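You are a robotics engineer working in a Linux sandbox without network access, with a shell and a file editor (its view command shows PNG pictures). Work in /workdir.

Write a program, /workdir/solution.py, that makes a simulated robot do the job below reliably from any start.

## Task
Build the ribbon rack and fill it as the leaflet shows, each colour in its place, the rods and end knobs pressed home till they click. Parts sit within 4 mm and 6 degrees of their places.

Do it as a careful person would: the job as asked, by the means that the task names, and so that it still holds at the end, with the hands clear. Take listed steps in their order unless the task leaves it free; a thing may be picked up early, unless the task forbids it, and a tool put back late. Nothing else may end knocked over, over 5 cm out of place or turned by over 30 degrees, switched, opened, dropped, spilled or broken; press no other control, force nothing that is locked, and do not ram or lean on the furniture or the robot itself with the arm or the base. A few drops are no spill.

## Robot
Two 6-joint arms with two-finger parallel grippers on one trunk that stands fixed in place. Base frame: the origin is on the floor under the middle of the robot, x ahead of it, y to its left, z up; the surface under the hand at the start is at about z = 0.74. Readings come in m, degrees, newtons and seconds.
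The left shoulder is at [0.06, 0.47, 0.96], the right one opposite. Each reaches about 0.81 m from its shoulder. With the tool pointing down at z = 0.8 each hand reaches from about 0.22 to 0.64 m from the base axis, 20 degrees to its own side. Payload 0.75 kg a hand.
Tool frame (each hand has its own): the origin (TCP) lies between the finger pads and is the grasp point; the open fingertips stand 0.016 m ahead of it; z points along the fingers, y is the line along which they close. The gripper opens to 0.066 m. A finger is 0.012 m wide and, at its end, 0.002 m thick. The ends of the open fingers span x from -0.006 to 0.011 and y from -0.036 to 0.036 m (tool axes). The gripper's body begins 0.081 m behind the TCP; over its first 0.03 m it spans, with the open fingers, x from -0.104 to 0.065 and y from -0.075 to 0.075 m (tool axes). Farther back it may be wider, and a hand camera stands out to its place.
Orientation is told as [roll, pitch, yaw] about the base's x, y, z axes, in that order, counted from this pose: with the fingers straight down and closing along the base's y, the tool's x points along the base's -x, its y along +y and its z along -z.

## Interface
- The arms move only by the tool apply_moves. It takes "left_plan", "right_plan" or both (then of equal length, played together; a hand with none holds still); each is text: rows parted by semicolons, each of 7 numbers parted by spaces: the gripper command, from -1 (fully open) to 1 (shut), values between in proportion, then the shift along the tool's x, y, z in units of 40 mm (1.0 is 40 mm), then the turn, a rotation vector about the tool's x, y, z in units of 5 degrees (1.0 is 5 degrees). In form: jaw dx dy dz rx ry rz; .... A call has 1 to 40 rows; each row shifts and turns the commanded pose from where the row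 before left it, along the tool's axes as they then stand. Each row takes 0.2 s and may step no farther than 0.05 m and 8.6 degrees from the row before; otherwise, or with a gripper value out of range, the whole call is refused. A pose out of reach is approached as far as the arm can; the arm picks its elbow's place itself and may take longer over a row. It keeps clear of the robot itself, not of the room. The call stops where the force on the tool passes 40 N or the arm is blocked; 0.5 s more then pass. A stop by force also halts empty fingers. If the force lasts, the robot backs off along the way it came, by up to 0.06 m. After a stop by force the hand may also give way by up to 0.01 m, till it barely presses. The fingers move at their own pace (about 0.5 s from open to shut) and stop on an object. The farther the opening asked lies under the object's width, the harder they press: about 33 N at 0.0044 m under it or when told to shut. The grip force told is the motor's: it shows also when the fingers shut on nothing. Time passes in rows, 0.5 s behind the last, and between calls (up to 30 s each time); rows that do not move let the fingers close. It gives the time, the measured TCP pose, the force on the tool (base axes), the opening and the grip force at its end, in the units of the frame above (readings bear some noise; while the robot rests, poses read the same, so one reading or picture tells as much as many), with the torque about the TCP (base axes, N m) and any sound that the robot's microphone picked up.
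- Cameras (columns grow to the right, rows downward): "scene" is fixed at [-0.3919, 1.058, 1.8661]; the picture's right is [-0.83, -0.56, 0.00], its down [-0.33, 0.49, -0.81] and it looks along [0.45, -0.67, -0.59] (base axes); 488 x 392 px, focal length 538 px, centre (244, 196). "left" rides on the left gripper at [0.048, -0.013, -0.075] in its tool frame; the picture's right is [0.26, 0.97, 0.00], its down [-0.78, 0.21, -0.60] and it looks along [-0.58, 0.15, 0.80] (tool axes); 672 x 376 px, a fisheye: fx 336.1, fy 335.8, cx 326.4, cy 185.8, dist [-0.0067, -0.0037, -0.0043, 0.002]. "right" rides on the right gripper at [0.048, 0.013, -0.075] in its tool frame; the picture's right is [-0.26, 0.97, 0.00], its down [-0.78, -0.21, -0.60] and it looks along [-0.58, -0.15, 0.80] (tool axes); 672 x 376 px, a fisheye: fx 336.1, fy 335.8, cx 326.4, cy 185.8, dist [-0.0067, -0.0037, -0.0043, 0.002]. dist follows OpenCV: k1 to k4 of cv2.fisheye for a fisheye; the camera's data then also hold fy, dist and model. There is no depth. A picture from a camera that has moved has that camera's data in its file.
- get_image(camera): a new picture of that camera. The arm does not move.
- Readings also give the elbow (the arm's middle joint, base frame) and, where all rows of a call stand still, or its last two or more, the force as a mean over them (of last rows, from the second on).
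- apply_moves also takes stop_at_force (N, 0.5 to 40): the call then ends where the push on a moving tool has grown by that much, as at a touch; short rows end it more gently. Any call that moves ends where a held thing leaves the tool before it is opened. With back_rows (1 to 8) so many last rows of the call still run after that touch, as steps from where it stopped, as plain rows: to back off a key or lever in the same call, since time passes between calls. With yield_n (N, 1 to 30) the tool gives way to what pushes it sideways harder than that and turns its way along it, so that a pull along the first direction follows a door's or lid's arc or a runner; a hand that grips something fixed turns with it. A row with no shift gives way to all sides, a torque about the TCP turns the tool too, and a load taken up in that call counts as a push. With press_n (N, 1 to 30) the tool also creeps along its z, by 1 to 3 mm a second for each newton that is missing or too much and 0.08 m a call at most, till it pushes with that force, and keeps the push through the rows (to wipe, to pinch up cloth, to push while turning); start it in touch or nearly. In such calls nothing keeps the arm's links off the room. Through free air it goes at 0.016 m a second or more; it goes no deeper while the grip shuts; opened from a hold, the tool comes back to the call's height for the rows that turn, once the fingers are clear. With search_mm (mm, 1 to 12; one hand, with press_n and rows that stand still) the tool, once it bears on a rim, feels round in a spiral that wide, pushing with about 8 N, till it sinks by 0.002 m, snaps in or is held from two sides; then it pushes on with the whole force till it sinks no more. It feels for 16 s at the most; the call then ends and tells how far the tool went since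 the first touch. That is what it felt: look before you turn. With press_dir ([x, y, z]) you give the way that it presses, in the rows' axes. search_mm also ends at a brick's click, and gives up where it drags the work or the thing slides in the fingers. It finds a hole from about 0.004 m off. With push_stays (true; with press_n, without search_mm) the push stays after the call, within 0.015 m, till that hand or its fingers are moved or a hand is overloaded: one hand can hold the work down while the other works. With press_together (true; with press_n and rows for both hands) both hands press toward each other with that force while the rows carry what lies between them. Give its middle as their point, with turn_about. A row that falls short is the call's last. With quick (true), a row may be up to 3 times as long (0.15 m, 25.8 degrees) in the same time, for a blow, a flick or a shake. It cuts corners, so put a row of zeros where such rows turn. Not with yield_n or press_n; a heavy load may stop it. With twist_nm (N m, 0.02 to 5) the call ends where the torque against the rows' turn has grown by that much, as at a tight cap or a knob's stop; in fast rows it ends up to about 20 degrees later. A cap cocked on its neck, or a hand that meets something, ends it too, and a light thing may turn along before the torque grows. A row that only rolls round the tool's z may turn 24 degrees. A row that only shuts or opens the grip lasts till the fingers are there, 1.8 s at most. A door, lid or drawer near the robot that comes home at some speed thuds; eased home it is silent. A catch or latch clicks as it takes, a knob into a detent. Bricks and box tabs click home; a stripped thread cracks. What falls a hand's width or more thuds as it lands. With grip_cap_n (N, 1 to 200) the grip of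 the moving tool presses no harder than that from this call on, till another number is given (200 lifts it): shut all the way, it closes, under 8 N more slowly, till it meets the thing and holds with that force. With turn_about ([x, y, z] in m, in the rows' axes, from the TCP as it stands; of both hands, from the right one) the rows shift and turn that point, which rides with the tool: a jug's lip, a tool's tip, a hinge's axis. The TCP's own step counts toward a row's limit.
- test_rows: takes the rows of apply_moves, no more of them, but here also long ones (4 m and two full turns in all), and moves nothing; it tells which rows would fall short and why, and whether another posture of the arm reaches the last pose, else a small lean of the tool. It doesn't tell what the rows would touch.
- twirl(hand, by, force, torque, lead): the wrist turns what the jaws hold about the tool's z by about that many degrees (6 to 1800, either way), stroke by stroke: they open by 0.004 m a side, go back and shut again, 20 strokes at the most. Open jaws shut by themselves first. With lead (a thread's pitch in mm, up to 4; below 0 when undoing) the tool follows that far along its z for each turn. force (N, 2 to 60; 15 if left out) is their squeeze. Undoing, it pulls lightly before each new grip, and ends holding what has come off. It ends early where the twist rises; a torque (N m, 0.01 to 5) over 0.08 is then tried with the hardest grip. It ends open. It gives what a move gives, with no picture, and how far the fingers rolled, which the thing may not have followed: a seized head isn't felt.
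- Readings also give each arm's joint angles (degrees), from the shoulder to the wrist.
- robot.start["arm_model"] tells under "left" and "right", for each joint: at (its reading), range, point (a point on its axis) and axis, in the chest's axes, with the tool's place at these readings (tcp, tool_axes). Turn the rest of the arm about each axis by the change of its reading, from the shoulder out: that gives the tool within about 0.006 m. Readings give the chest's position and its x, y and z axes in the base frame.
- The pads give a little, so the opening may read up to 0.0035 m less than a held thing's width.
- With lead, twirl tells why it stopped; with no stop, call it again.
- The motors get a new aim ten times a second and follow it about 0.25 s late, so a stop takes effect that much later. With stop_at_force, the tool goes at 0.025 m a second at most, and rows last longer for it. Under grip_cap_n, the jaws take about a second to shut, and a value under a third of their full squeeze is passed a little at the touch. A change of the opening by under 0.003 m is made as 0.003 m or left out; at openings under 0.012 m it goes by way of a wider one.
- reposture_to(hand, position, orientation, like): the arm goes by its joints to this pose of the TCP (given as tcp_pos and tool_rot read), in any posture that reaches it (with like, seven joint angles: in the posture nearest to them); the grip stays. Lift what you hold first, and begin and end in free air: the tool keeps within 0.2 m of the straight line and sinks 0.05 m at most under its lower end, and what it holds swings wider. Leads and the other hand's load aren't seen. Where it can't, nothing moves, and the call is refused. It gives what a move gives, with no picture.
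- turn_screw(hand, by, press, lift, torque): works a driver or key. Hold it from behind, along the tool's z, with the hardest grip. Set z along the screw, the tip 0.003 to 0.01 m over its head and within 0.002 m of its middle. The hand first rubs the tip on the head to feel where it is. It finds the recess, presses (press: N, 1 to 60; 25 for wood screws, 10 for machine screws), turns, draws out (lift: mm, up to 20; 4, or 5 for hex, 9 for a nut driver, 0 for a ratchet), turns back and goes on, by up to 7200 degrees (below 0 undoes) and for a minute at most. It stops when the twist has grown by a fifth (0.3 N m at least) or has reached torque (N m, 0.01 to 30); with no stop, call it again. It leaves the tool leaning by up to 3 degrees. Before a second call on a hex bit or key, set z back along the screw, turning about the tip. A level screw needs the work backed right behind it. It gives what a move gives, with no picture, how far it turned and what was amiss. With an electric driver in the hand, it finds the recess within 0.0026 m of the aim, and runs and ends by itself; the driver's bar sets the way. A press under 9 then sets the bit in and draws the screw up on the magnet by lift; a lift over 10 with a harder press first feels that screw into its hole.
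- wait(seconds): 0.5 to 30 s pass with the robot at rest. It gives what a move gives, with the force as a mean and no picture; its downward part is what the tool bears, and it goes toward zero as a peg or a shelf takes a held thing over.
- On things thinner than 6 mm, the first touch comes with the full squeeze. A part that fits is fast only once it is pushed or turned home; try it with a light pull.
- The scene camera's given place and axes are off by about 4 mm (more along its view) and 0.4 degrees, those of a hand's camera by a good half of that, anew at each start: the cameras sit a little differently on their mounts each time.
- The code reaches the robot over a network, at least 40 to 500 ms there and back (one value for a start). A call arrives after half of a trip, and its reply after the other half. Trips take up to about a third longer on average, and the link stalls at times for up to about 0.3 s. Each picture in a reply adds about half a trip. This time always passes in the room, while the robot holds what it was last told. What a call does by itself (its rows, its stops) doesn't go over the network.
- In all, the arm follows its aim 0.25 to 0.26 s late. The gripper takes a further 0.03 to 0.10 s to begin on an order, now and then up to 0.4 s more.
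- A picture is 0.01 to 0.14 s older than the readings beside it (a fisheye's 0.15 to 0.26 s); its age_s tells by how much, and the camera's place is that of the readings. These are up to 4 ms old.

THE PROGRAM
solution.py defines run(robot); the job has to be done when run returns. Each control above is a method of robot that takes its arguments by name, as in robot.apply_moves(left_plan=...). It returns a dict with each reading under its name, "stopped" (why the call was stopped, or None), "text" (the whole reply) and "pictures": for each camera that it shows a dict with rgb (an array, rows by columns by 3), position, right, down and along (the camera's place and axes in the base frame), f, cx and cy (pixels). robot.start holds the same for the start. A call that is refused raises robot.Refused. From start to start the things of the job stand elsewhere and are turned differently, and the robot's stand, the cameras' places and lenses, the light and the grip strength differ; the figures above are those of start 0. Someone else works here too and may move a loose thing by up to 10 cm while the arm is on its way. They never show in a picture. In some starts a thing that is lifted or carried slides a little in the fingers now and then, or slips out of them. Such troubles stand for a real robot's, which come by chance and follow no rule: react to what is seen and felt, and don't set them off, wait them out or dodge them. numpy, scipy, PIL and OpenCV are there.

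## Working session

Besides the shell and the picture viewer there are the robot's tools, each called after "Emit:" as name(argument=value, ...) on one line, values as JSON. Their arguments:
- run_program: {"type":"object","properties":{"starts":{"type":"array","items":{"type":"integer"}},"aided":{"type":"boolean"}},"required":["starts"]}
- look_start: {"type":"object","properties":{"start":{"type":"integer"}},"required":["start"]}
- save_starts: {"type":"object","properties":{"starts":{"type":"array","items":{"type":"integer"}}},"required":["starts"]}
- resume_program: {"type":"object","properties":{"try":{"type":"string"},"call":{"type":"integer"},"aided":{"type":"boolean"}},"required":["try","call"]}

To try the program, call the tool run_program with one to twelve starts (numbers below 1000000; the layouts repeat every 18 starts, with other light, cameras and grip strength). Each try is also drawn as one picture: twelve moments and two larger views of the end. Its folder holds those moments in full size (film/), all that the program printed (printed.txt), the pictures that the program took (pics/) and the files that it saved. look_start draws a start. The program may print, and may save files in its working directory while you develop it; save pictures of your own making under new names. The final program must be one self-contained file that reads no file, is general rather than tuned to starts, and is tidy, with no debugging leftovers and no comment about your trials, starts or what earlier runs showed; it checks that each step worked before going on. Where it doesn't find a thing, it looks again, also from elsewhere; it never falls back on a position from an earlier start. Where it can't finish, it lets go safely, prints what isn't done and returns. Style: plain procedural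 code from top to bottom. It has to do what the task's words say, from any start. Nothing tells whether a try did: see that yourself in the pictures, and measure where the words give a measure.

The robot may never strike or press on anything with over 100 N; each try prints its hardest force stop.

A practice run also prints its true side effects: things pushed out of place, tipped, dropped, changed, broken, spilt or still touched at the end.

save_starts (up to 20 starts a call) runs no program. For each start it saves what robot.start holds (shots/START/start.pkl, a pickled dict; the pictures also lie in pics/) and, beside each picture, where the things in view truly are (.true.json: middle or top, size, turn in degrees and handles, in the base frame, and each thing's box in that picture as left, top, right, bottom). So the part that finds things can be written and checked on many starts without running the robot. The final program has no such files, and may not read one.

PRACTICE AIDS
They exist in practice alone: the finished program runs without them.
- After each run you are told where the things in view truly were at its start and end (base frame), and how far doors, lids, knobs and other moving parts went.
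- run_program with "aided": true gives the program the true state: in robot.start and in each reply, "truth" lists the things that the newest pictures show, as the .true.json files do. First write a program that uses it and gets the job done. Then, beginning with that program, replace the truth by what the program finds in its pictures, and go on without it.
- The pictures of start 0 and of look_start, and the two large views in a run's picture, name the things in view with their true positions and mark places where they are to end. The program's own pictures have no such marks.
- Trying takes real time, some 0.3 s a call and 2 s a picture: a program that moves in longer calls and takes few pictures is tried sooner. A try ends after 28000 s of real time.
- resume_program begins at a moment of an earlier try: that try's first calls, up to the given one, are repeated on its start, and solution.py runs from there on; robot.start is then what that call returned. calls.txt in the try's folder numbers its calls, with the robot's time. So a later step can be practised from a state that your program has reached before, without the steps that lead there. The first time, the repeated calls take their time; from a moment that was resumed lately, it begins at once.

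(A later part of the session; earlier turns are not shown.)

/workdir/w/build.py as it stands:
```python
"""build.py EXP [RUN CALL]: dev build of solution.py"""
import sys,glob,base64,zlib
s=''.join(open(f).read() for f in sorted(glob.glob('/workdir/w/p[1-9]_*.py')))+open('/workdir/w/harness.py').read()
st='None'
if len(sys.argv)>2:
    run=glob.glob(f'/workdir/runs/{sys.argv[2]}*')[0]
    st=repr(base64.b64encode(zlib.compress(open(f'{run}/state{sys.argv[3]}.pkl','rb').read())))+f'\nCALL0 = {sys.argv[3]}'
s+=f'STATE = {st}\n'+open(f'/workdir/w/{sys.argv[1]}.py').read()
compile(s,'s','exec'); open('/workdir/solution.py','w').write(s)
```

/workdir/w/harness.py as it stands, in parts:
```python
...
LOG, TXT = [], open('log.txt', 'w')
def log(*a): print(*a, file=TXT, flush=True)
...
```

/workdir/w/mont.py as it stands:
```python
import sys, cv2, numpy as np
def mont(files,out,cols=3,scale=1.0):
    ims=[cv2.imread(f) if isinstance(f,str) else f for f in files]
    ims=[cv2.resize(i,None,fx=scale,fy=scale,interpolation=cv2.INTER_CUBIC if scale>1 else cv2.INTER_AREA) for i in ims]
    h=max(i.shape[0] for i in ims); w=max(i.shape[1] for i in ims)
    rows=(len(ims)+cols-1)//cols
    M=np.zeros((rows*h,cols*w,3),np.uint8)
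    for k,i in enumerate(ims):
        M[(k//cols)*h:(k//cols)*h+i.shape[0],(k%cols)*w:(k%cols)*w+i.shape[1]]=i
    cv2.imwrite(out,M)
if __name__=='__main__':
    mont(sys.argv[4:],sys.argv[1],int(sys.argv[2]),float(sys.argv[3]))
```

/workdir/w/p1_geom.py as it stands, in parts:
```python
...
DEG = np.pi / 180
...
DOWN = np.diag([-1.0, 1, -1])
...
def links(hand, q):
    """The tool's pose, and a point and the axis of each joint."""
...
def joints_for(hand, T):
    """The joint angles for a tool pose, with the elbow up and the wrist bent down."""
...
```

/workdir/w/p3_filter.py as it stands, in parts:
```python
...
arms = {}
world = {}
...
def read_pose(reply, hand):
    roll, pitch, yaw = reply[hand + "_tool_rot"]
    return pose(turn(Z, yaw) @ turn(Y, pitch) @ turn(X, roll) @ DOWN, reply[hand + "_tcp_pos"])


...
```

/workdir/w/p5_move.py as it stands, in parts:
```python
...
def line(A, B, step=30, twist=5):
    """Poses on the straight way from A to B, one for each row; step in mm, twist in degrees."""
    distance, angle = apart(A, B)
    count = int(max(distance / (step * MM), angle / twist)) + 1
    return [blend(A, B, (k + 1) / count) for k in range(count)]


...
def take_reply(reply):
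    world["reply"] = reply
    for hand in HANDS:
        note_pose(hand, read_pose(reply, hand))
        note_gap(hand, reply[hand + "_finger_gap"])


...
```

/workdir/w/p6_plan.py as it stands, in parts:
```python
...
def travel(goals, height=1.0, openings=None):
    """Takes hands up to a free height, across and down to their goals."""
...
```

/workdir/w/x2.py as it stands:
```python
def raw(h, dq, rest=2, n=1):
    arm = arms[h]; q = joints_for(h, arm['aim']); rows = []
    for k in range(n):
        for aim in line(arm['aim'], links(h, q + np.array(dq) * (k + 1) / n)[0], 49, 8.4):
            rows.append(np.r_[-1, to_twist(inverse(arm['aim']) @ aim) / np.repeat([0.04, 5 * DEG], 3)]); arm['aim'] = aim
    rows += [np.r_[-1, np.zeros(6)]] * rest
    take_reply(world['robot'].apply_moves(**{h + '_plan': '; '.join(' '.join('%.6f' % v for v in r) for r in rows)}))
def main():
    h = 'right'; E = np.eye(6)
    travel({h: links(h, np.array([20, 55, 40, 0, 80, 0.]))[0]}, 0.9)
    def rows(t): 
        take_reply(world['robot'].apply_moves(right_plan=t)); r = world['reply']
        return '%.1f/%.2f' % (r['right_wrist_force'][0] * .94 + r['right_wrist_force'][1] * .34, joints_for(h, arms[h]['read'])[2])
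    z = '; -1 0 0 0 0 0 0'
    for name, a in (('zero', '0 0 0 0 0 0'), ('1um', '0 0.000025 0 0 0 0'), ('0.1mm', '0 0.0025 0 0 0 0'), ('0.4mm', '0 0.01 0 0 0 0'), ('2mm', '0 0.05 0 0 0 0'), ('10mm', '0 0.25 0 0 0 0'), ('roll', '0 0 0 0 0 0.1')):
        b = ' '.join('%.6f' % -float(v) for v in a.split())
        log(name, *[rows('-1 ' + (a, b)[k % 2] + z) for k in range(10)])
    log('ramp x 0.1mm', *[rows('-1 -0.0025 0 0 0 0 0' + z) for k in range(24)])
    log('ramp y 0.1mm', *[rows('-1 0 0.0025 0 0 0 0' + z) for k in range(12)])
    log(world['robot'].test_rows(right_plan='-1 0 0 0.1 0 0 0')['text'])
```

```bash
cd /workdir/w; cat > plot.py <<'EOF'
import cv2,numpy as np
def plot(panels,path='/workdir/w/a.png',W=1400,H=190):
    "panels: list of (label, [series...])"
    out=[]
    for lab,S in panels:
        im=np.full((H,W,3),255,np.uint8); S=[np.asarray(s,float) for s in S]; lo=min(np.nanmin(s) for s in S); hi=max(np.nanmax(s) for s in S)+1e-9; n=max(len(s) for s in S)
        for k in range(0,n,10): x=int(60+(W-70)*k/n); cv2.line(im,(x,0),(x,H),(225,225,225)); cv2.putText(im,str(k),(x,H-2),0,0.35,(0,0,0))
        for v in np.linspace(lo,hi,5): y=int(H-14-(H-24)*(v-lo)/(hi-lo)); cv2.line(im,(60,y),(W,y),(225,225,225)); cv2.putText(im,'%.2f'%v,(2,y+4),0,0.4,(0,0,0))
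        for s,c in zip(S,[(200,0,0),(0,0,220),(0,150,0),(0,150,200),(150,0,150),(0,0,0)]):
            P=np.stack([60+(W-70)*np.arange(len(s))/n,H-14-(H-24)*(s-lo)/(hi-lo)],1).astype(np.int32); cv2.polylines(im,[P],False,c,1,cv2.LINE_AA)
            for p in P: cv2.circle(im,tuple(int(v) for v in p),2,c,-1)
        cv2.putText(im,lab,(70,14),0,0.5,(0,0,0)); out.append(im)
    cv2.imwrite(path,np.vstack(out))
EOF
python3 - <<'EOF'
exec(open('/workdir/w/off.py').read())
from plot import plot
L=[e for e in pickle.load(open('/workdir/runs/008_start7/log.pkl','rb')) if 'right_tcp_pos' in e.get('reply',{})]; h='right'
Q=np.array([joints_for(h,read_pose(e['reply'],h)) for e in L]); Qr=np.array([np.delete(e['reply'][h+'_joint angles'],2) for e in L])
F=np.array([e['reply'][h+'_wrist_force']+e['reply'][h+'_wrist_torque'] for e in L])
plot([(f'q{j+1}',[Q[:,j],Qr[:,j]]) for j in (1,2,4)]+[('F',F[:,:3].T),('T',F[:,3:].T)]); print(joints_for(h,L[0]['aim'][h]))
EOF
```

```text
[20.17 56.   40.5   0.45 79.7  -0.22]
```

View /workdir/w/a.png

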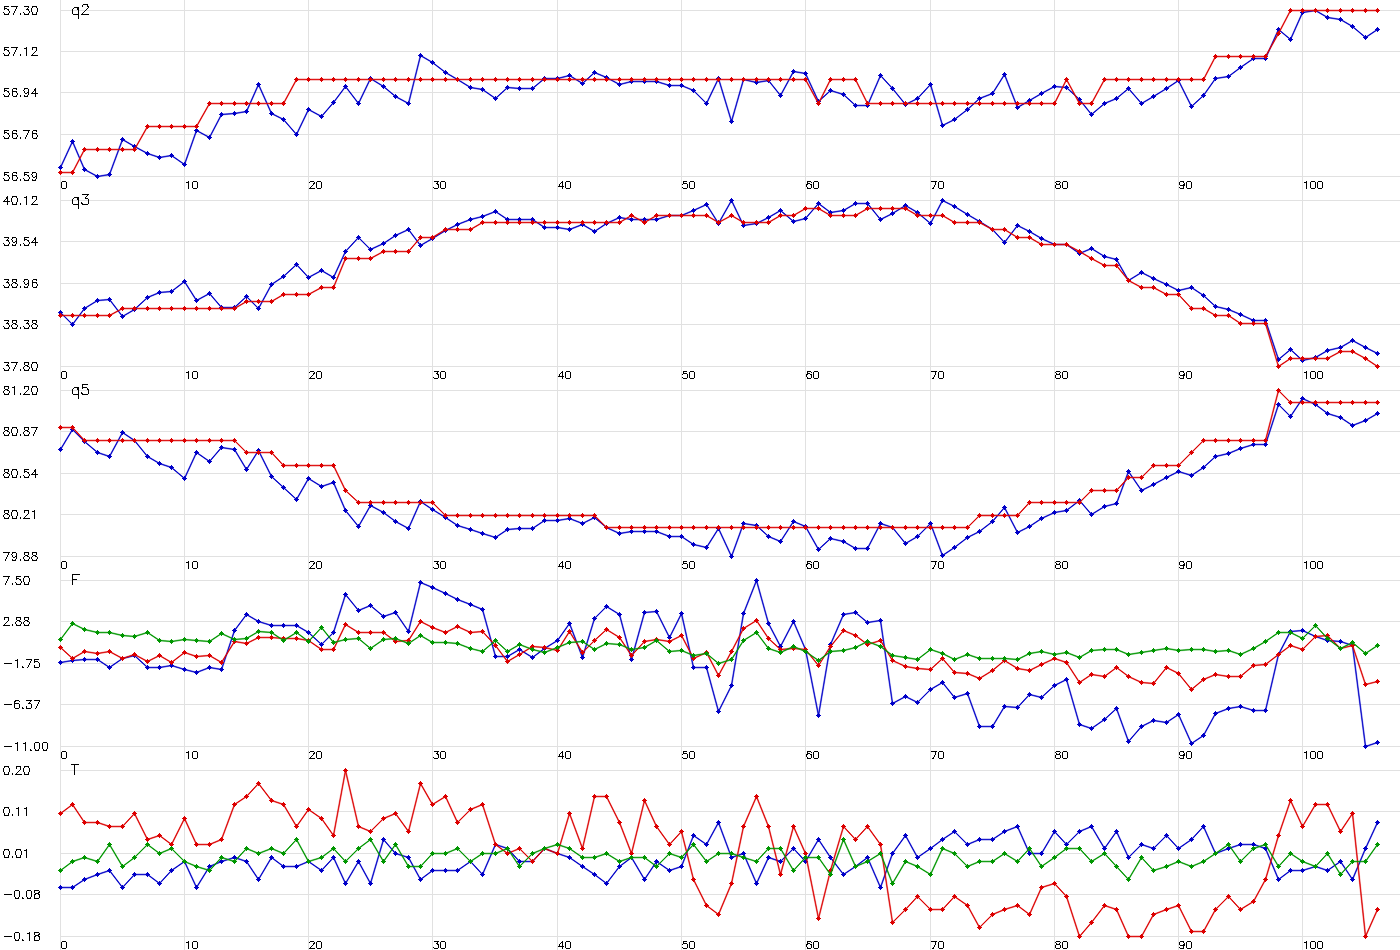

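```bash
cd /workdir/w; python3 - <<'EOF'
s=open('x2.py').read()
s=s[:s.index('def main')]+'''def rep(h, dq):
    arm = arms[h]; T = arm['aim'] = links(h, joints_for(h, arm['aim']) + dq)[0]; M = T[:3, :3] @ DOWN
    rpy = np.array([np.arctan2(M[2, 1], M[2, 2]), -np.arcsin(M[2, 0]), np.arctan2(M[1, 0], M[0, 0])]) / DEG
    take_reply(world['robot'].reposture_to(hand=h, position=[float(v) for v in T[:3, 3]], orientation=[float(v) for v in rpy]))
def main():
    h = 'right'; E = np.eye(6)
    for q, f in (([20, 52, 40, 0, 80, 0.], rep), ([20, 40, 65, 0, 50, 0.], lambda h, dq: raw(h, dq, 1))):
        travel({h: links(h, np.array(q))[0]}, 0.9)
        for j in (2, 1):
            f(h, E[j] * 3)
            for s, n in ((-0.4, 10 if j == 1 else 7), (0.4, 10 if j == 1 else 7)):
                for k in range(n): f(h, E[j] * s)
            f(h, -E[j] * 3)
    log(LOG[3]['reply']['text'], LOG[3]['reply']['clock'] - LOG[2]['reply']['clock'])
'''
open('x2.py','w').write(s)
EOF
python3 build.py x2
cat > j2.py <<'EOF'
exec(open('/workdir/w/off.py').read())
from plot import plot
run=glob.glob(f'/workdir/runs/{sys.argv[1]}*')[0]; h=sys.argv[2]
L=[e for e in pickle.load(open(run+'/log.pkl','rb')) if 'right_tcp_pos' in e.get('reply',{})]
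Qr=np.array([np.delete(e['reply'][h+'_joint angles'],2) for e in L]); C=np.array([joints_for(h,e['aim'][h]) for e in L])
F=np.array([e['reply'][h+'_wrist_force']+e['reply'][h+'_wrist_torque'] for e in L]); dC=np.diff(C,axis=0,prepend=C[:1]).clip(-1,1); dQ=np.diff(Qr,axis=0,prepend=Qr[:1]).clip(-1,1)
plot([(f'q{j+1} lag(blue) dcmd(red) dq(green)',[(C-Qr)[:,j].clip(-3,3),dC[:,j],dQ[:,j]]) for j in (1,2,4)]+[('F',F[:,:3].T)],H=230)
EOF
```

```text
(no output)
```

Emit:
run_program(starts=[7])

```text
start 7: the program ran to its end; ended at 81 s after 78 calls; force stops 0; side effects: none; picture: runs/009_start7/film.png
truly, at the start (base frame, m): rack base middle [0.439, -0.089, 0.754], turned -92.0 degrees; rack upright middle [0.447, 0.315, 0.828], turned -3.0 degrees; ribbon spool middle [0.437, -0.386, 0.774], turned -1.0 degrees; ribbon spool middle [0.534, -0.444, 0.774], turned -1.0 degrees; ribbon spool middle [0.339, -0.384, 0.774], turned -1.0 degrees; ribbon spool middle [0.536, -0.332, 0.774], turned -1.0 degrees; ribbon spool middle [0.435, -0.498, 0.774], turned -1.0 degrees; ribbon spool middle [0.338, -0.44, 0.774], turned -1.0 degrees; ribbon spool middle [0.535, -0.388, 0.774], turned -1.0 degrees; ribbon spool middle [0.337, -0.496, 0.774], turned -1.0 degrees; ribbon spool middle [0.438, -0.33, 0.774], turned -1.0 degrees; ribbon spool middle [0.533, -0.5, 0.774], turned -1.0 degrees; ribbon spool middle [0.34, -0.328, 0.774], turned -1.0 degrees; ribbon spool middle [0.436, -0.442, 0.774], turned -1.0 degrees; guide bar middle [0.329, 0.202, 0.768], turned -93.0 degrees; long rod middle [0.56, 0.195, 0.762], turned -3.0 degrees
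truly, at the end (base frame, m): rack base middle [0.439, -0.089, 0.754], turned -92.0 degrees; rack upright middle [0.447, 0.315, 0.828], turned -3.0 degrees; ribbon spool middle [0.437, -0.386, 0.774], turned -1.0 degrees; ribbon spool middle [0.534, -0.444, 0.774], turned -1.0 degrees; ribbon spool middle [0.339, -0.384, 0.774], turned -1.0 degrees; ribbon spool middle [0.536, -0.332, 0.774], turned -1.0 degrees; ribbon spool middle [0.435, -0.498, 0.774], turned -1.0 degrees; ribbon spool middle [0.338, -0.44, 0.774], turned -1.0 degrees; ribbon spool middle [0.535, -0.388, 0.774], turned -1.0 degrees; ribbon spool middle [0.337, -0.496, 0.774], turned -1.0 degrees; ribbon spool middle [0.438, -0.33, 0.774], turned -1.0 degrees; ribbon spool middle [0.533, -0.5, 0.774], turned -1.0 degrees; ribbon spool middle [0.34, -0.328, 0.774], turned -1.0 degrees; ribbon spool middle [0.436, -0.442, 0.774], turned -1.0 degrees; guide bar middle [0.329, 0.202, 0.768], turned -93.0 degrees; long rod middle [0.56, 0.195, 0.762], turned -3.0 degrees
calls 78 real 33
```

```bash
cd /workdir/w; tail -22 ../runs/009_start7/log.txt | cut -c1-200 | grep -v "^left\|^chest"; python3 j2.py 009 right
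```

```text
  #1 r t3 n10 at [ 623. -264.  878.] err [ -1.6   0.6 -11.4  -0.1   1.1  -0.2] F [-3.8, -0.9, 0.1] gap 65.9 g 0.1
  #40 r t40 n6 at [ 632. -265.  870.] err [ -3.4  -4.3 -22.8  -1.6   1.9  -0.1] F [7.1, 2.4, 0.5] gap 65.9 g 0.0
clock: 5.8
right_tcp_pos: [0.6104, -0.2672, 0.8541]
right_tool_rot: [0.4, -3.3, 20.1]
right_wrist_force: [-0.7, -0.5, 0.9]
right_wrist_torque: [-0.01, 0.15, 0.0]
right_finger_gap: 0.0659
right_grip_force: 0.1
right_joint angles: [20.1, 53.8, 0.0, 43.0, 0.4, 79.9, -0.2]
right_elbow: [0.32, -0.3751, 1.0887]
== end call 78
```

View /workdir/w/a.png

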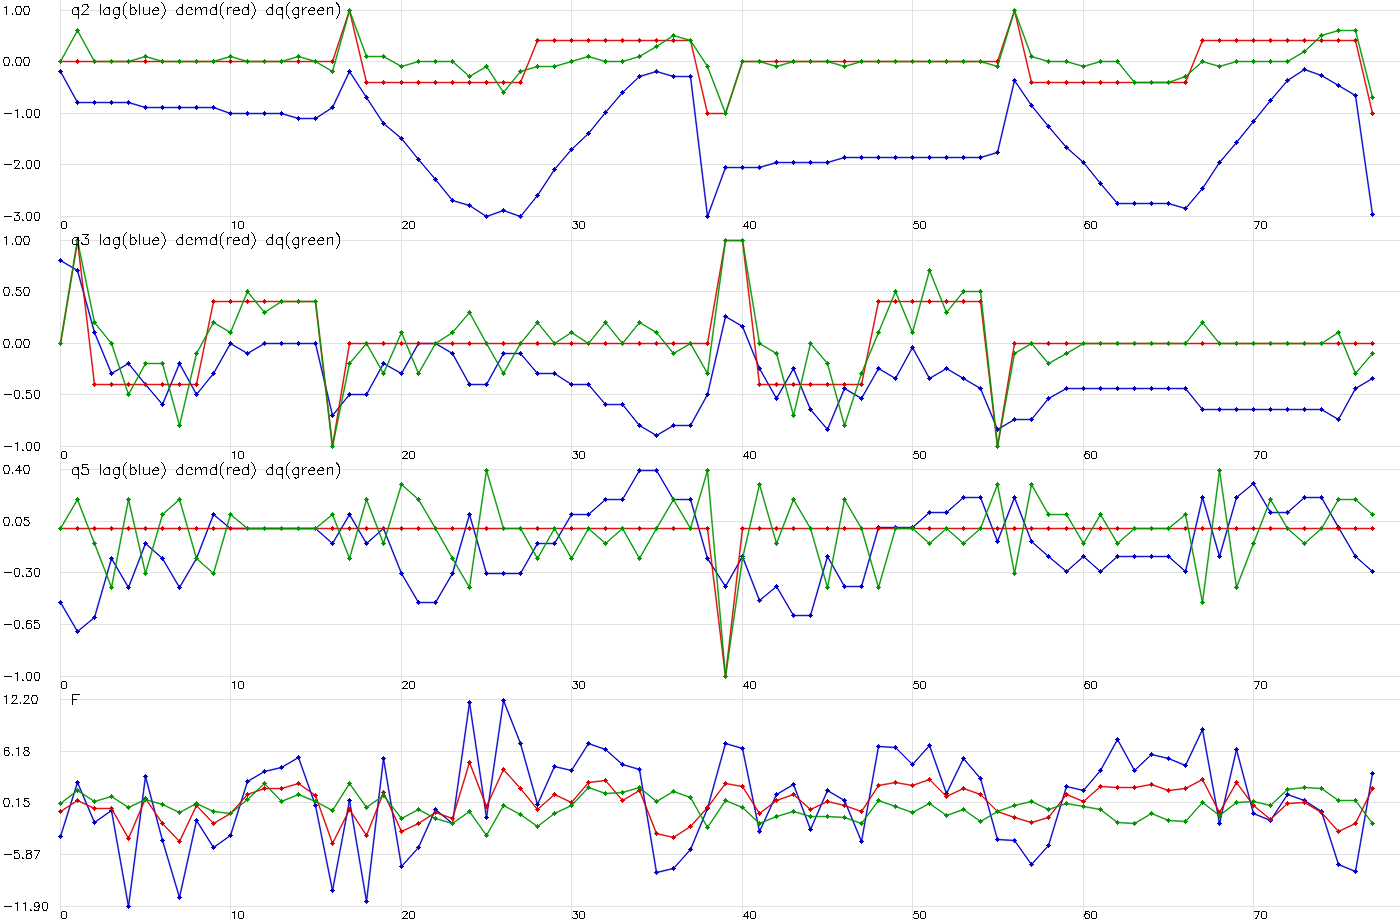

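```bash
cd /workdir/w; ls -la; wc -l p*.py; cat p1_geom.py
```

```text
total 6616
drwxr-xr-x 2 agent agent    4096 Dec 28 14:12 .
drwxr-xr-x 7 agent agent    4096 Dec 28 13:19 ..
-rw-r--r-- 1 agent agent  302402 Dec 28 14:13 a.png
-rw-r--r-- 1 agent agent 3693999 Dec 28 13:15 b.png
-rw-r--r-- 1 agent agent   10315 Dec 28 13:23 ba.py
-rw-r--r-- 1 agent agent    6898 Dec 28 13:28 ba7.pkl
-rw-r--r-- 1 agent agent     537 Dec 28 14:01 build.py
-rw-r--r-- 1 agent agent 2564987 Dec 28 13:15 c.png
-rw-r--r-- 1 agent agent    1821 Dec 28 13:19 dev.py
-rw-r--r-- 1 agent agent    2289 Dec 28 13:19 e2.py
-rw-r--r-- 1 agent agent    1101 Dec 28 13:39 e3.py
-rw-r--r-- 1 agent agent    3369 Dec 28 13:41 fing.py
-rw-r--r-- 1 agent agent    3446 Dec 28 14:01 harness.py
-rw-r--r-- 1 agent agent     638 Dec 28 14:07 j.py
-rw-r--r-- 1 agent agent     653 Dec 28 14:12 j2.py
-rw-r--r-- 1 agent agent    1782 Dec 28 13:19 kin.py
-rw-r--r-- 1 agent agent    1923 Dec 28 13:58 lay.py
-rw-r--r-- 1 agent agent     629 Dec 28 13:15 mont.py
-rw-r--r-- 1 agent agent    5882 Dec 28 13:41 mounts.pkl
-rw-r--r-- 1 agent agent    3507 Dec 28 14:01 off.py
-rw-r--r-- 1 agent agent     322 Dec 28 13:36 ov.py
-rw-r--r-- 1 agent agent    4848 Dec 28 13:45 p1_geom.py
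-rw-r--r-- 1 agent agent    8626 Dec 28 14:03 p2_shapes.py
-rw-r--r-- 1 agent agent   24203 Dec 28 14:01 p3_filter.py
-rw-r--r-- 1 agent agent    8244 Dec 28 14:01 p4_find.py
-rw-r--r-- 1 agent agent    5332 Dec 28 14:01 p5_move.py
-rw-r--r-- 1 agent agent    2350 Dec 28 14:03 p6_plan.py
-rw-r--r-- 1 agent agent    1045 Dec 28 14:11 plot.py
-rw-r--r-- 1 agent agent     879 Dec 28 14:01 sh.py
-rw-r--r-- 1 agent agent     731 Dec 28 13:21 show.py
-rw-r--r-- 1 agent agent     965 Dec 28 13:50 t1.py
-rw-r--r-- 1 agent agent    1120 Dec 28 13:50 t2.py
-rw-r--r-- 1 agent agent    1095 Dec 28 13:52 t3.py
-rw-r--r-- 1 agent agent    1261 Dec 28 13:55 t4.py
-rw-r--r-- 1 agent agent     966 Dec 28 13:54 t5.py
-rw-r--r-- 1 agent agent     639 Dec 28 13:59 t6.py
-rw-r--r-- 1 agent agent    1926 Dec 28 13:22 vis0.py
-rw-r--r-- 1 agent agent    1464 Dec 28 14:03 x1.py
-rw-r--r-- 1 agent agent    1340 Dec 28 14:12 x2.py
  154 p1_geom.py
  173 p2_shapes.py
  473 p3_filter.py
  155 p4_find.py
  127 p5_move.py
   51 p6_plan.py
   13 plot.py
 1146 total
"""Builds the ribbon rack with two arms and their hand cameras.

Every part has a shape model. Its edges are fitted to the hand pictures, and one Kalman filter keeps the
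poses of the parts together with the errors of the arms' readings. All moves aim at the filter's poses.
Lengths are in metres (in mm where a table says so), angles in degrees. Poses are 4 x 4 matrices.
"""
import cv2
import numpy as np
from scipy.linalg import block_diag
from scipy.optimize import linear_sum_assignment
from scipy.spatial import ConvexHull

MM = 0.001
DEG = np.pi / 180
X, Y, Z = np.eye(3)
HANDS = ("left", "right")
OTHER = {"left": "right", "right": "left"}
TABLE = 0.74


# ---------------------------------------------------------------- poses

def unit(v):
    return np.asarray(v, float) / (np.linalg.norm(v) + 1e-12)


def skew(v):
    return np.array([[0, -v[2], v[1]], [v[2], 0, -v[0]], [-v[1], v[0], 0]])


def rotation(vector):
    return cv2.Rodrigues(np.array(vector, float))[0]


def turn(axis, degrees):
    return rotation(unit(axis) * degrees * DEG)


def rotation_vector(R):
    sine = np.array([R[2, 1] - R[1, 2], R[0, 2] - R[2, 0], R[1, 0] - R[0, 1]]) / 2
    angle = np.arctan2(np.linalg.norm(sine), (np.trace(R) - 1) / 2)
    return unit(sine) * angle if angle < 3 else cv2.Rodrigues(np.array(R, float))[0].ravel()


def swing(a, b):
    """The least rotation that takes direction a to direction b."""
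    axis = np.cross(a, b)
    return rotation(unit(axis) * np.arctan2(np.linalg.norm(axis), np.dot(a, b)))


def pose(R=None, p=(0, 0, 0)):
    T = np.eye(4)
    T[:3, 3] = p
    if R is not None:
        T[:3, :3] = R
    return T


def shift(x, y, z):
    return pose(None, np.array([x, y, z]) * MM)


def moved(T, step):
    return pose(T[:3, :3], T[:3, 3] + step)


def inverse(T):
    return pose(T[:3, :3].T, -T[:3, :3].T @ T[:3, 3])


def apply(T, points):
    return np.asarray(points) @ T[:3, :3].T + T[:3, 3]


def from_twist(twist):
    return pose(rotation(twist[3:]), twist[:3])


def to_twist(T):
    return np.r_[T[:3, 3], rotation_vector(T[:3, :3])]


def adjoint(T):
    A = np.zeros((6, 6))
    A[:3, :3] = A[3:, 3:] = T[:3, :3]
    A[:3, 3:] = skew(T[:3, 3]) @ T[:3, :3]
    return A


def blend(A, B, part):
    R = A[:3, :3] @ rotation(rotation_vector(A[:3, :3].T @ B[:3, :3]) * part)
    return pose(R, A[:3, 3] + (B[:3, 3] - A[:3, 3]) * part)


def apart(A, B):
    """Distance and angle between two poses."""
    twist = to_twist(inverse(A) @ B)
    return np.linalg.norm(twist[:3]), np.linalg.norm(twist[3:]) / DEG


def heading(T):
    return np.arctan2(T[1, 0], T[0, 0]) / DEG


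def wrap(degrees):
    return (degrees + 180) % 360 - 180


# ---------------------------------------------------------------- the arms' kinematics

SIDE = {"left": -1, "right": 1}
UPPER_ARM, FOREARM, HAND_LENGTH, ARM_BEND = 0.3059, 0.3, 0.1997, 78.77
FLANGE = np.array([[0, 0, 1.0], [0, 1, 0], [-1, 0, 0]])
DOWN = np.diag([-1.0, 1, -1])


def shoulder(hand):
    return np.array([0.06, -0.47 * SIDE[hand], 0.96])


def links(hand, q):
    """The tool's pose, and a point and the axis of each joint."""
    s = SIDE[hand]
    waist = turn(Z, s * q[0])
    elbow = shoulder(hand) + waist @ turn(Y, q[1] - ARM_BEND) @ X * UPPER_ARM
    forearm = waist @ turn(Y, q[1] + q[2] - 90)
    wrist = elbow + forearm[:, 0] * FOREARM
    rolled = forearm @ turn(X, s * q[3])
    R = rolled @ turn(Y, q[4]) @ turn(X, s * q[5]) @ FLANGE
    points = np.array([shoulder(hand), shoulder(hand), elbow, wrist, wrist, wrist])
    axes = np.array([s * Z, waist[:, 1], waist[:, 1], s * forearm[:, 0], rolled[:, 1], s * R[:, 2]])
    return pose(R, wrist + R[:, 2] * HAND_LENGTH), points, axes


def joints_for(hand, T):
    """The joint angles for a tool pose, with the elbow up and the wrist bent down."""
    s = SIDE[hand]
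    wrist = T[:3, 3] - T[:3, 2] * HAND_LENGTH - shoulder(hand)
    rise = np.arcsin(wrist[2] / np.linalg.norm(wrist)) / DEG
    d = np.clip(np.linalg.norm(wrist), 0.05, UPPER_ARM + FOREARM - 1e-5)
    upper = np.arccos((UPPER_ARM ** 2 + d * d - FOREARM ** 2) / (2 * UPPER_ARM * d)) / DEG
    lower = np.arccos((FOREARM ** 2 + d * d - UPPER_ARM ** 2) / (2 * FOREARM * d)) / DEG
    waist = np.arctan2(wrist[1], wrist[0]) / DEG
    lift = ARM_BEND - rise - upper
    bend = 90 - lift - rise + lower
    M = (turn(Z, waist) @ turn(Y, lift + bend - 90)).T @ T[:3, :3] @ FLANGE.T
    return np.array([s * waist, lift, bend, s * np.arctan2(M[1, 0], -M[2, 0]) / DEG,
                     np.arccos(np.clip(M[0, 0], -1, 1)) / DEG, s * np.arctan2(M[0, 1], M[0, 2]) / DEG])


def ease(hand, T):
    """How many degrees the nearest joint is from a limit or a singular posture; below 0, out of reach."""
    q = joints_for(hand, T)
    return min(68 - q[1], q[2] - 26, 150 - q[2], 120 - abs(q[3]), q[4] - 12, 118 - q[4], 168 - abs(q[5]))
```

```bash
cd /workdir/w; cat p2_shapes.py
```

```text
# ---------------------------------------------------------------- shapes (given in mm)
# The rack's frame lies in the middle of the base's top: x along the slot toward the upright's tall end,
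# y along the rods toward the upright. Every part has these axes when it is in its place.

OUTLINE, CREASE, HOLLOW = 0, 1, 2      # an edge shows only against the background, always, or as a dark hole's rim


def edge_points(points, along, face_a, face_b, kind, spacing):
    count = len(points)
    index = np.arange(count) - count // 2
    rank = np.where(index == 0, 16, np.minimum(index & -index, 16))
    columns = [points * MM] + [np.broadcast_to(v, (count, 3)) for v in (along, face_a, face_b)]
    return np.column_stack(columns + [np.full(count, kind), rank * spacing * MM])


def straight_edge(a, b, face_a, face_b, kind, margin=2.0):
    length = np.linalg.norm(np.subtract(b, a))
    steps = np.arange(margin, length - margin + 0.01, 1.5)
    steps += (length - margin - steps[-1]) / 2
    along = unit(np.subtract(b, a))
    return edge_points(a + steps[:, None] * along, along, face_a, face_b, kind, 1.5)


def round_edge(centre, face, radius, kind):
    count = 16 if radius < 6 else 32 if radius < 15 else 96
    angles = np.arange(count)[:, None] * 2 * np.pi / count
    across = unit(np.cross(face, [0.3, 0.5, 0.8]))
    out = across * np.cos(angles) + np.cross(face, across) * np.sin(angles)
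    wall = -out if kind == HOLLOW else out
    return edge_points(centre + radius * out, np.cross(face, out), face, wall, kind, 2 * np.pi * radius / count)


def prism(outline, axis, low, high, kinds=(OUTLINE, CREASE, OUTLINE), margin=2.0):
    """A convex outline drawn out along an axis. kinds: those of the low, high and side edges, or None."""
    outline = np.array(outline, float)
    runs = np.roll(outline, -1, 0) - outline
    normals = np.insert([unit([v, -u]) for u, v in runs], axis, 0, axis=1)
    up = np.eye(3)[axis]
    lows, highs = np.insert(outline, axis, low, axis=1), np.insert(outline, axis, high, axis=1)
    edges = []
    for i, normal in enumerate(normals):
        j = (i + 1) % len(normals)
        for kind, a, b, face in zip(kinds, (lows[i], highs[i], lows[j]), (lows[j], highs[j], highs[j]),
                                    (-up, up, normals[j])):
            if kind is not None:
                edges.append(straight_edge(a, b, normal, face, kind, margin))
    corners = np.vstack([lows, highs]) * MM
    planes = np.vstack([normals, -up, up])
    return {"corners": corners, "planes": planes, "offsets": (corners @ planes.T).max(0), "edges": edges}


def block(xs, ys, zs, kinds=(None, None, None), margin=2.0):
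    return prism([(xs[0], ys[0]), (xs[1], ys[0]), (xs[1], ys[1]), (xs[0], ys[1])], 2, *zs, kinds, margin)


def drum(centre, axis, low, high, radius, rims=(None, None), sides=True):
    """A cylinder. rims: the kinds of its low and high rims, or None."""
    centre = np.array(centre, float)
    ends = [centre + axis * low, centre + axis * high]
    edges = [round_edge(end, face, radius, kind) for end, face, kind in zip(ends, (-axis, axis), rims)
             if kind is not None]
    corners = np.vstack([round_edge(end, axis, radius, CREASE)[::1 if radius < 6 else 2 if radius < 15 else 4, :3]
                         for end in ends])
    return {"corners": corners, "start": ends[0] * MM, "axis": axis, "length": (high - low) * MM,
            "radius": radius * MM, "sides": sides, "edges": edges}


def hull(corners):
    """The convex body round some corners."""
    corners = np.array(corners, float) * MM
    planes = np.unique(ConvexHull(corners).equations.round(6), axis=0)
    return {"corners": corners, "planes": planes[:, :3], "offsets": -planes[:, 3], "edges": []}


def shape(colour, solids, marks=()):
    for solid in solids:
        solid["centre"] = (solid["corners"].min(0) + solid["corners"].max(0)) / 2
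        solid["reach"] = np.linalg.norm(solid["corners"] - solid["centre"], axis=1).max() * 1.02
    edges = [e for solid in solids for e in solid["edges"]] + list(marks)
    return {"colour": colour, "solids": solids, "edges": np.vstack(edges + [np.zeros((0, 14))])}


SLOT_X, SLOT_Y, SLOT_SIZE = 14.3, 75.0, (60.05, 9.2)
BASE_SIZE = (120, 110, 28)
BAR_X, BAR_Y, BAR_LEGS = -105.4, -10.0, 50.0
BAR_SHOULDER, BAR_FOOT = 24.0, 34.0
UPRIGHT_HALF, TENON = 8.9, 22.3
ROD_HOLES = [(-72.5, 42.4), (0.0, 77.4), (72.4, 112.3)]
ROD_ENDS = [112.4, 93.9, 75.4]
PEG, COLLAR, TIP = 11.4, 9.2, 10.3
SPOOL_WIDTH, SPOOL_RADIUS = 18.0, 28.0
KNOB_HALF, KNOB_RADIUS = 8.9, 12.5


def base_shape():
    x, y, height = BASE_SIZE
    corners = [np.array([SLOT_X + i * SLOT_SIZE[0], SLOT_Y + j * SLOT_SIZE[1], 0])
               for i, j in ((-1, -1), (1, -1), (1, 1), (-1, 1))]
    marks = [straight_edge(corners[i], corners[(i + 1) % 4], Z, wall, HOLLOW) for i, wall in enumerate((Y, -X, -Y, X))]
    marks += [round_edge([BAR_X, BAR_Y + s * BAR_LEGS, 0], Z, 3.4, HOLLOW) for s in (-1, 1)]
    return shape("beech", [block((-x, x), (-y, y), (-height, 0), (OUTLINE, CREASE, None), 6)], marks)


def upright_shape():
    plate = prism([(-100, 0), (100, 0), (100, 141.6), (51, 141.6), (-100, 69.7)], 1, -UPRIGHT_HALF, UPRIGHT_HALF,
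                  (CREASE, CREASE, OUTLINE))
    plate["edges"] = [rows[(rows[:, 2] > 0) | (abs(rows[:, 0]) > 61 * MM)] for rows in plate["edges"]]
    tenon = block((-59.7, 59.7), (-UPRIGHT_HALF, UPRIGHT_HALF), (-TENON, 0), (OUTLINE, None, OUTLINE))
    holes = [round_edge([x, -UPRIGHT_HALF, z], -Y, 4.8, HOLLOW) for x, z in ROD_HOLES]
    return shape("walnut", [plate, tenon], holes)


def rod_shape(end):
    return shape("beech", [drum((0, 0, 0), Y, 0, PEG, 4.9, (None, OUTLINE)),
                           drum((0, 0, 0), Y, -COLLAR, 0, 10.2, (CREASE, CREASE)),
                           drum((0, 0, 0), Y, TIP - end, -COLLAR, 6.0, (OUTLINE, None)),
                           drum((0, 0, 0), Y, -end, TIP - end, 3.8, (CREASE, None))])


def knob_shape():
    return shape("walnut", [drum((0, 0, 0), Y, -KNOB_HALF, KNOB_HALF, KNOB_RADIUS, (OUTLINE, OUTLINE))],
                 [round_edge([0, KNOB_HALF, 0], Y, 3.8, HOLLOW)])


def spool_shape(colour):
    half = SPOOL_WIDTH / 2
    return shape(colour, [drum((0, 0, 0), Y, -half, half, SPOOL_RADIUS, (CREASE, CREASE), False)],
                 [round_edge([0, s * half, 0], s * Y, 7.7, HOLLOW) for s in (-1, 1)])


def bar_shape():
    beam = block((-6.6, 6.6), (-63.7, 63.7), (-5.6, 5.6), (OUTLINE, OUTLINE, OUTLINE), 3)
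    legs = [drum((0, s * BAR_LEGS, 0), Z, -BAR_SHOULDER, -6, 5.75, (OUTLINE, None)) for s in (-1, 1)]
    pegs = [drum((0, s * BAR_LEGS, 0), Z, -BAR_FOOT, -BAR_SHOULDER, 3.6, (OUTLINE, None)) for s in (-1, 1)]
    return shape("walnut", [beam] + legs + pegs)


def mat_shape():
    return shape("felt", [block((-150, 150), (-221.5, 28.5), (0, 6), (None, OUTLINE, None), 4),
                          block((-56, 56), (-21, 21), (6, 24.5)), block((-127, -99), (-184, -58), (6, 18.5))])


def tray_shape():
    rails = [block((x + s * 23 - 3.5, x + s * 23 + 3.5), (-112, 112), (6, 13)) for x in (-98, 0, 98) for s in (-1, 1)]
    return shape("plywood", [block((-150, 150), (-120, 120), (0, 6), (OUTLINE, OUTLINE, None), 4)] + rails)


FINGER_OUTLINE = [[(9.5, 0, 15.7), (-1.4, 0, 15.7), (-11.7, 2.9, -12), (-23.3, 6.1, -45)],
                  [(8.4, 2.4, 15.5), (13.1, 12.5, -8), (18.6, 24.1, -35)]]
FINGER_BODY = [[(9.5, 0, 15.7), (-1.4, 0, 15.7), (8.4, 2.4, 15.7), (-1, 2.4, 15.7), (13.1, 12.5, -8), (-10, 12.5, -8),
                (19.5, 25, -37), (-21, 25, -37), (19.5, 5, -37), (-21, 5, -37)],
               [(x, y, z) for x, z in ((19.5, -37), (26.5, -43), (28, -52), (22, -85), (-25, -85), (-31, -50),
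                                       (-21, -37)) for y in (5.5, 28)]]


def finger_shape(side, outlined):
    """A finger with its inner face at y = 0; outlined: with the edges that the hand's own camera sees."""
    mirror = np.array([1, side, 1])
    marks = []
    for line in FINGER_OUTLINE if outlined else []:
        line = np.array(line) * mirror
        for a, b in zip(line, line[1:]):
            out = np.cross(b - a, a - [48, 0, -75])
            out = unit(out) * np.sign(out @ (a - mirror * [5, 6, -10]))
            marks.append(straight_edge(a, b, out, out, CREASE))
    return shape("finger", [hull(np.array(corners) * mirror) for corners in FINGER_BODY], marks)


def hand_shape():
    return shape("finger", [block((-40, 30), (-75, 75), (-125, -81)), block((-110, -30), (-24, 24), (-135, -81)),
                            block((25, 65), (-25, 25), (-100, -72)), drum((0, 0, 0), Z, -230, -125, 36, sides=False)])
```

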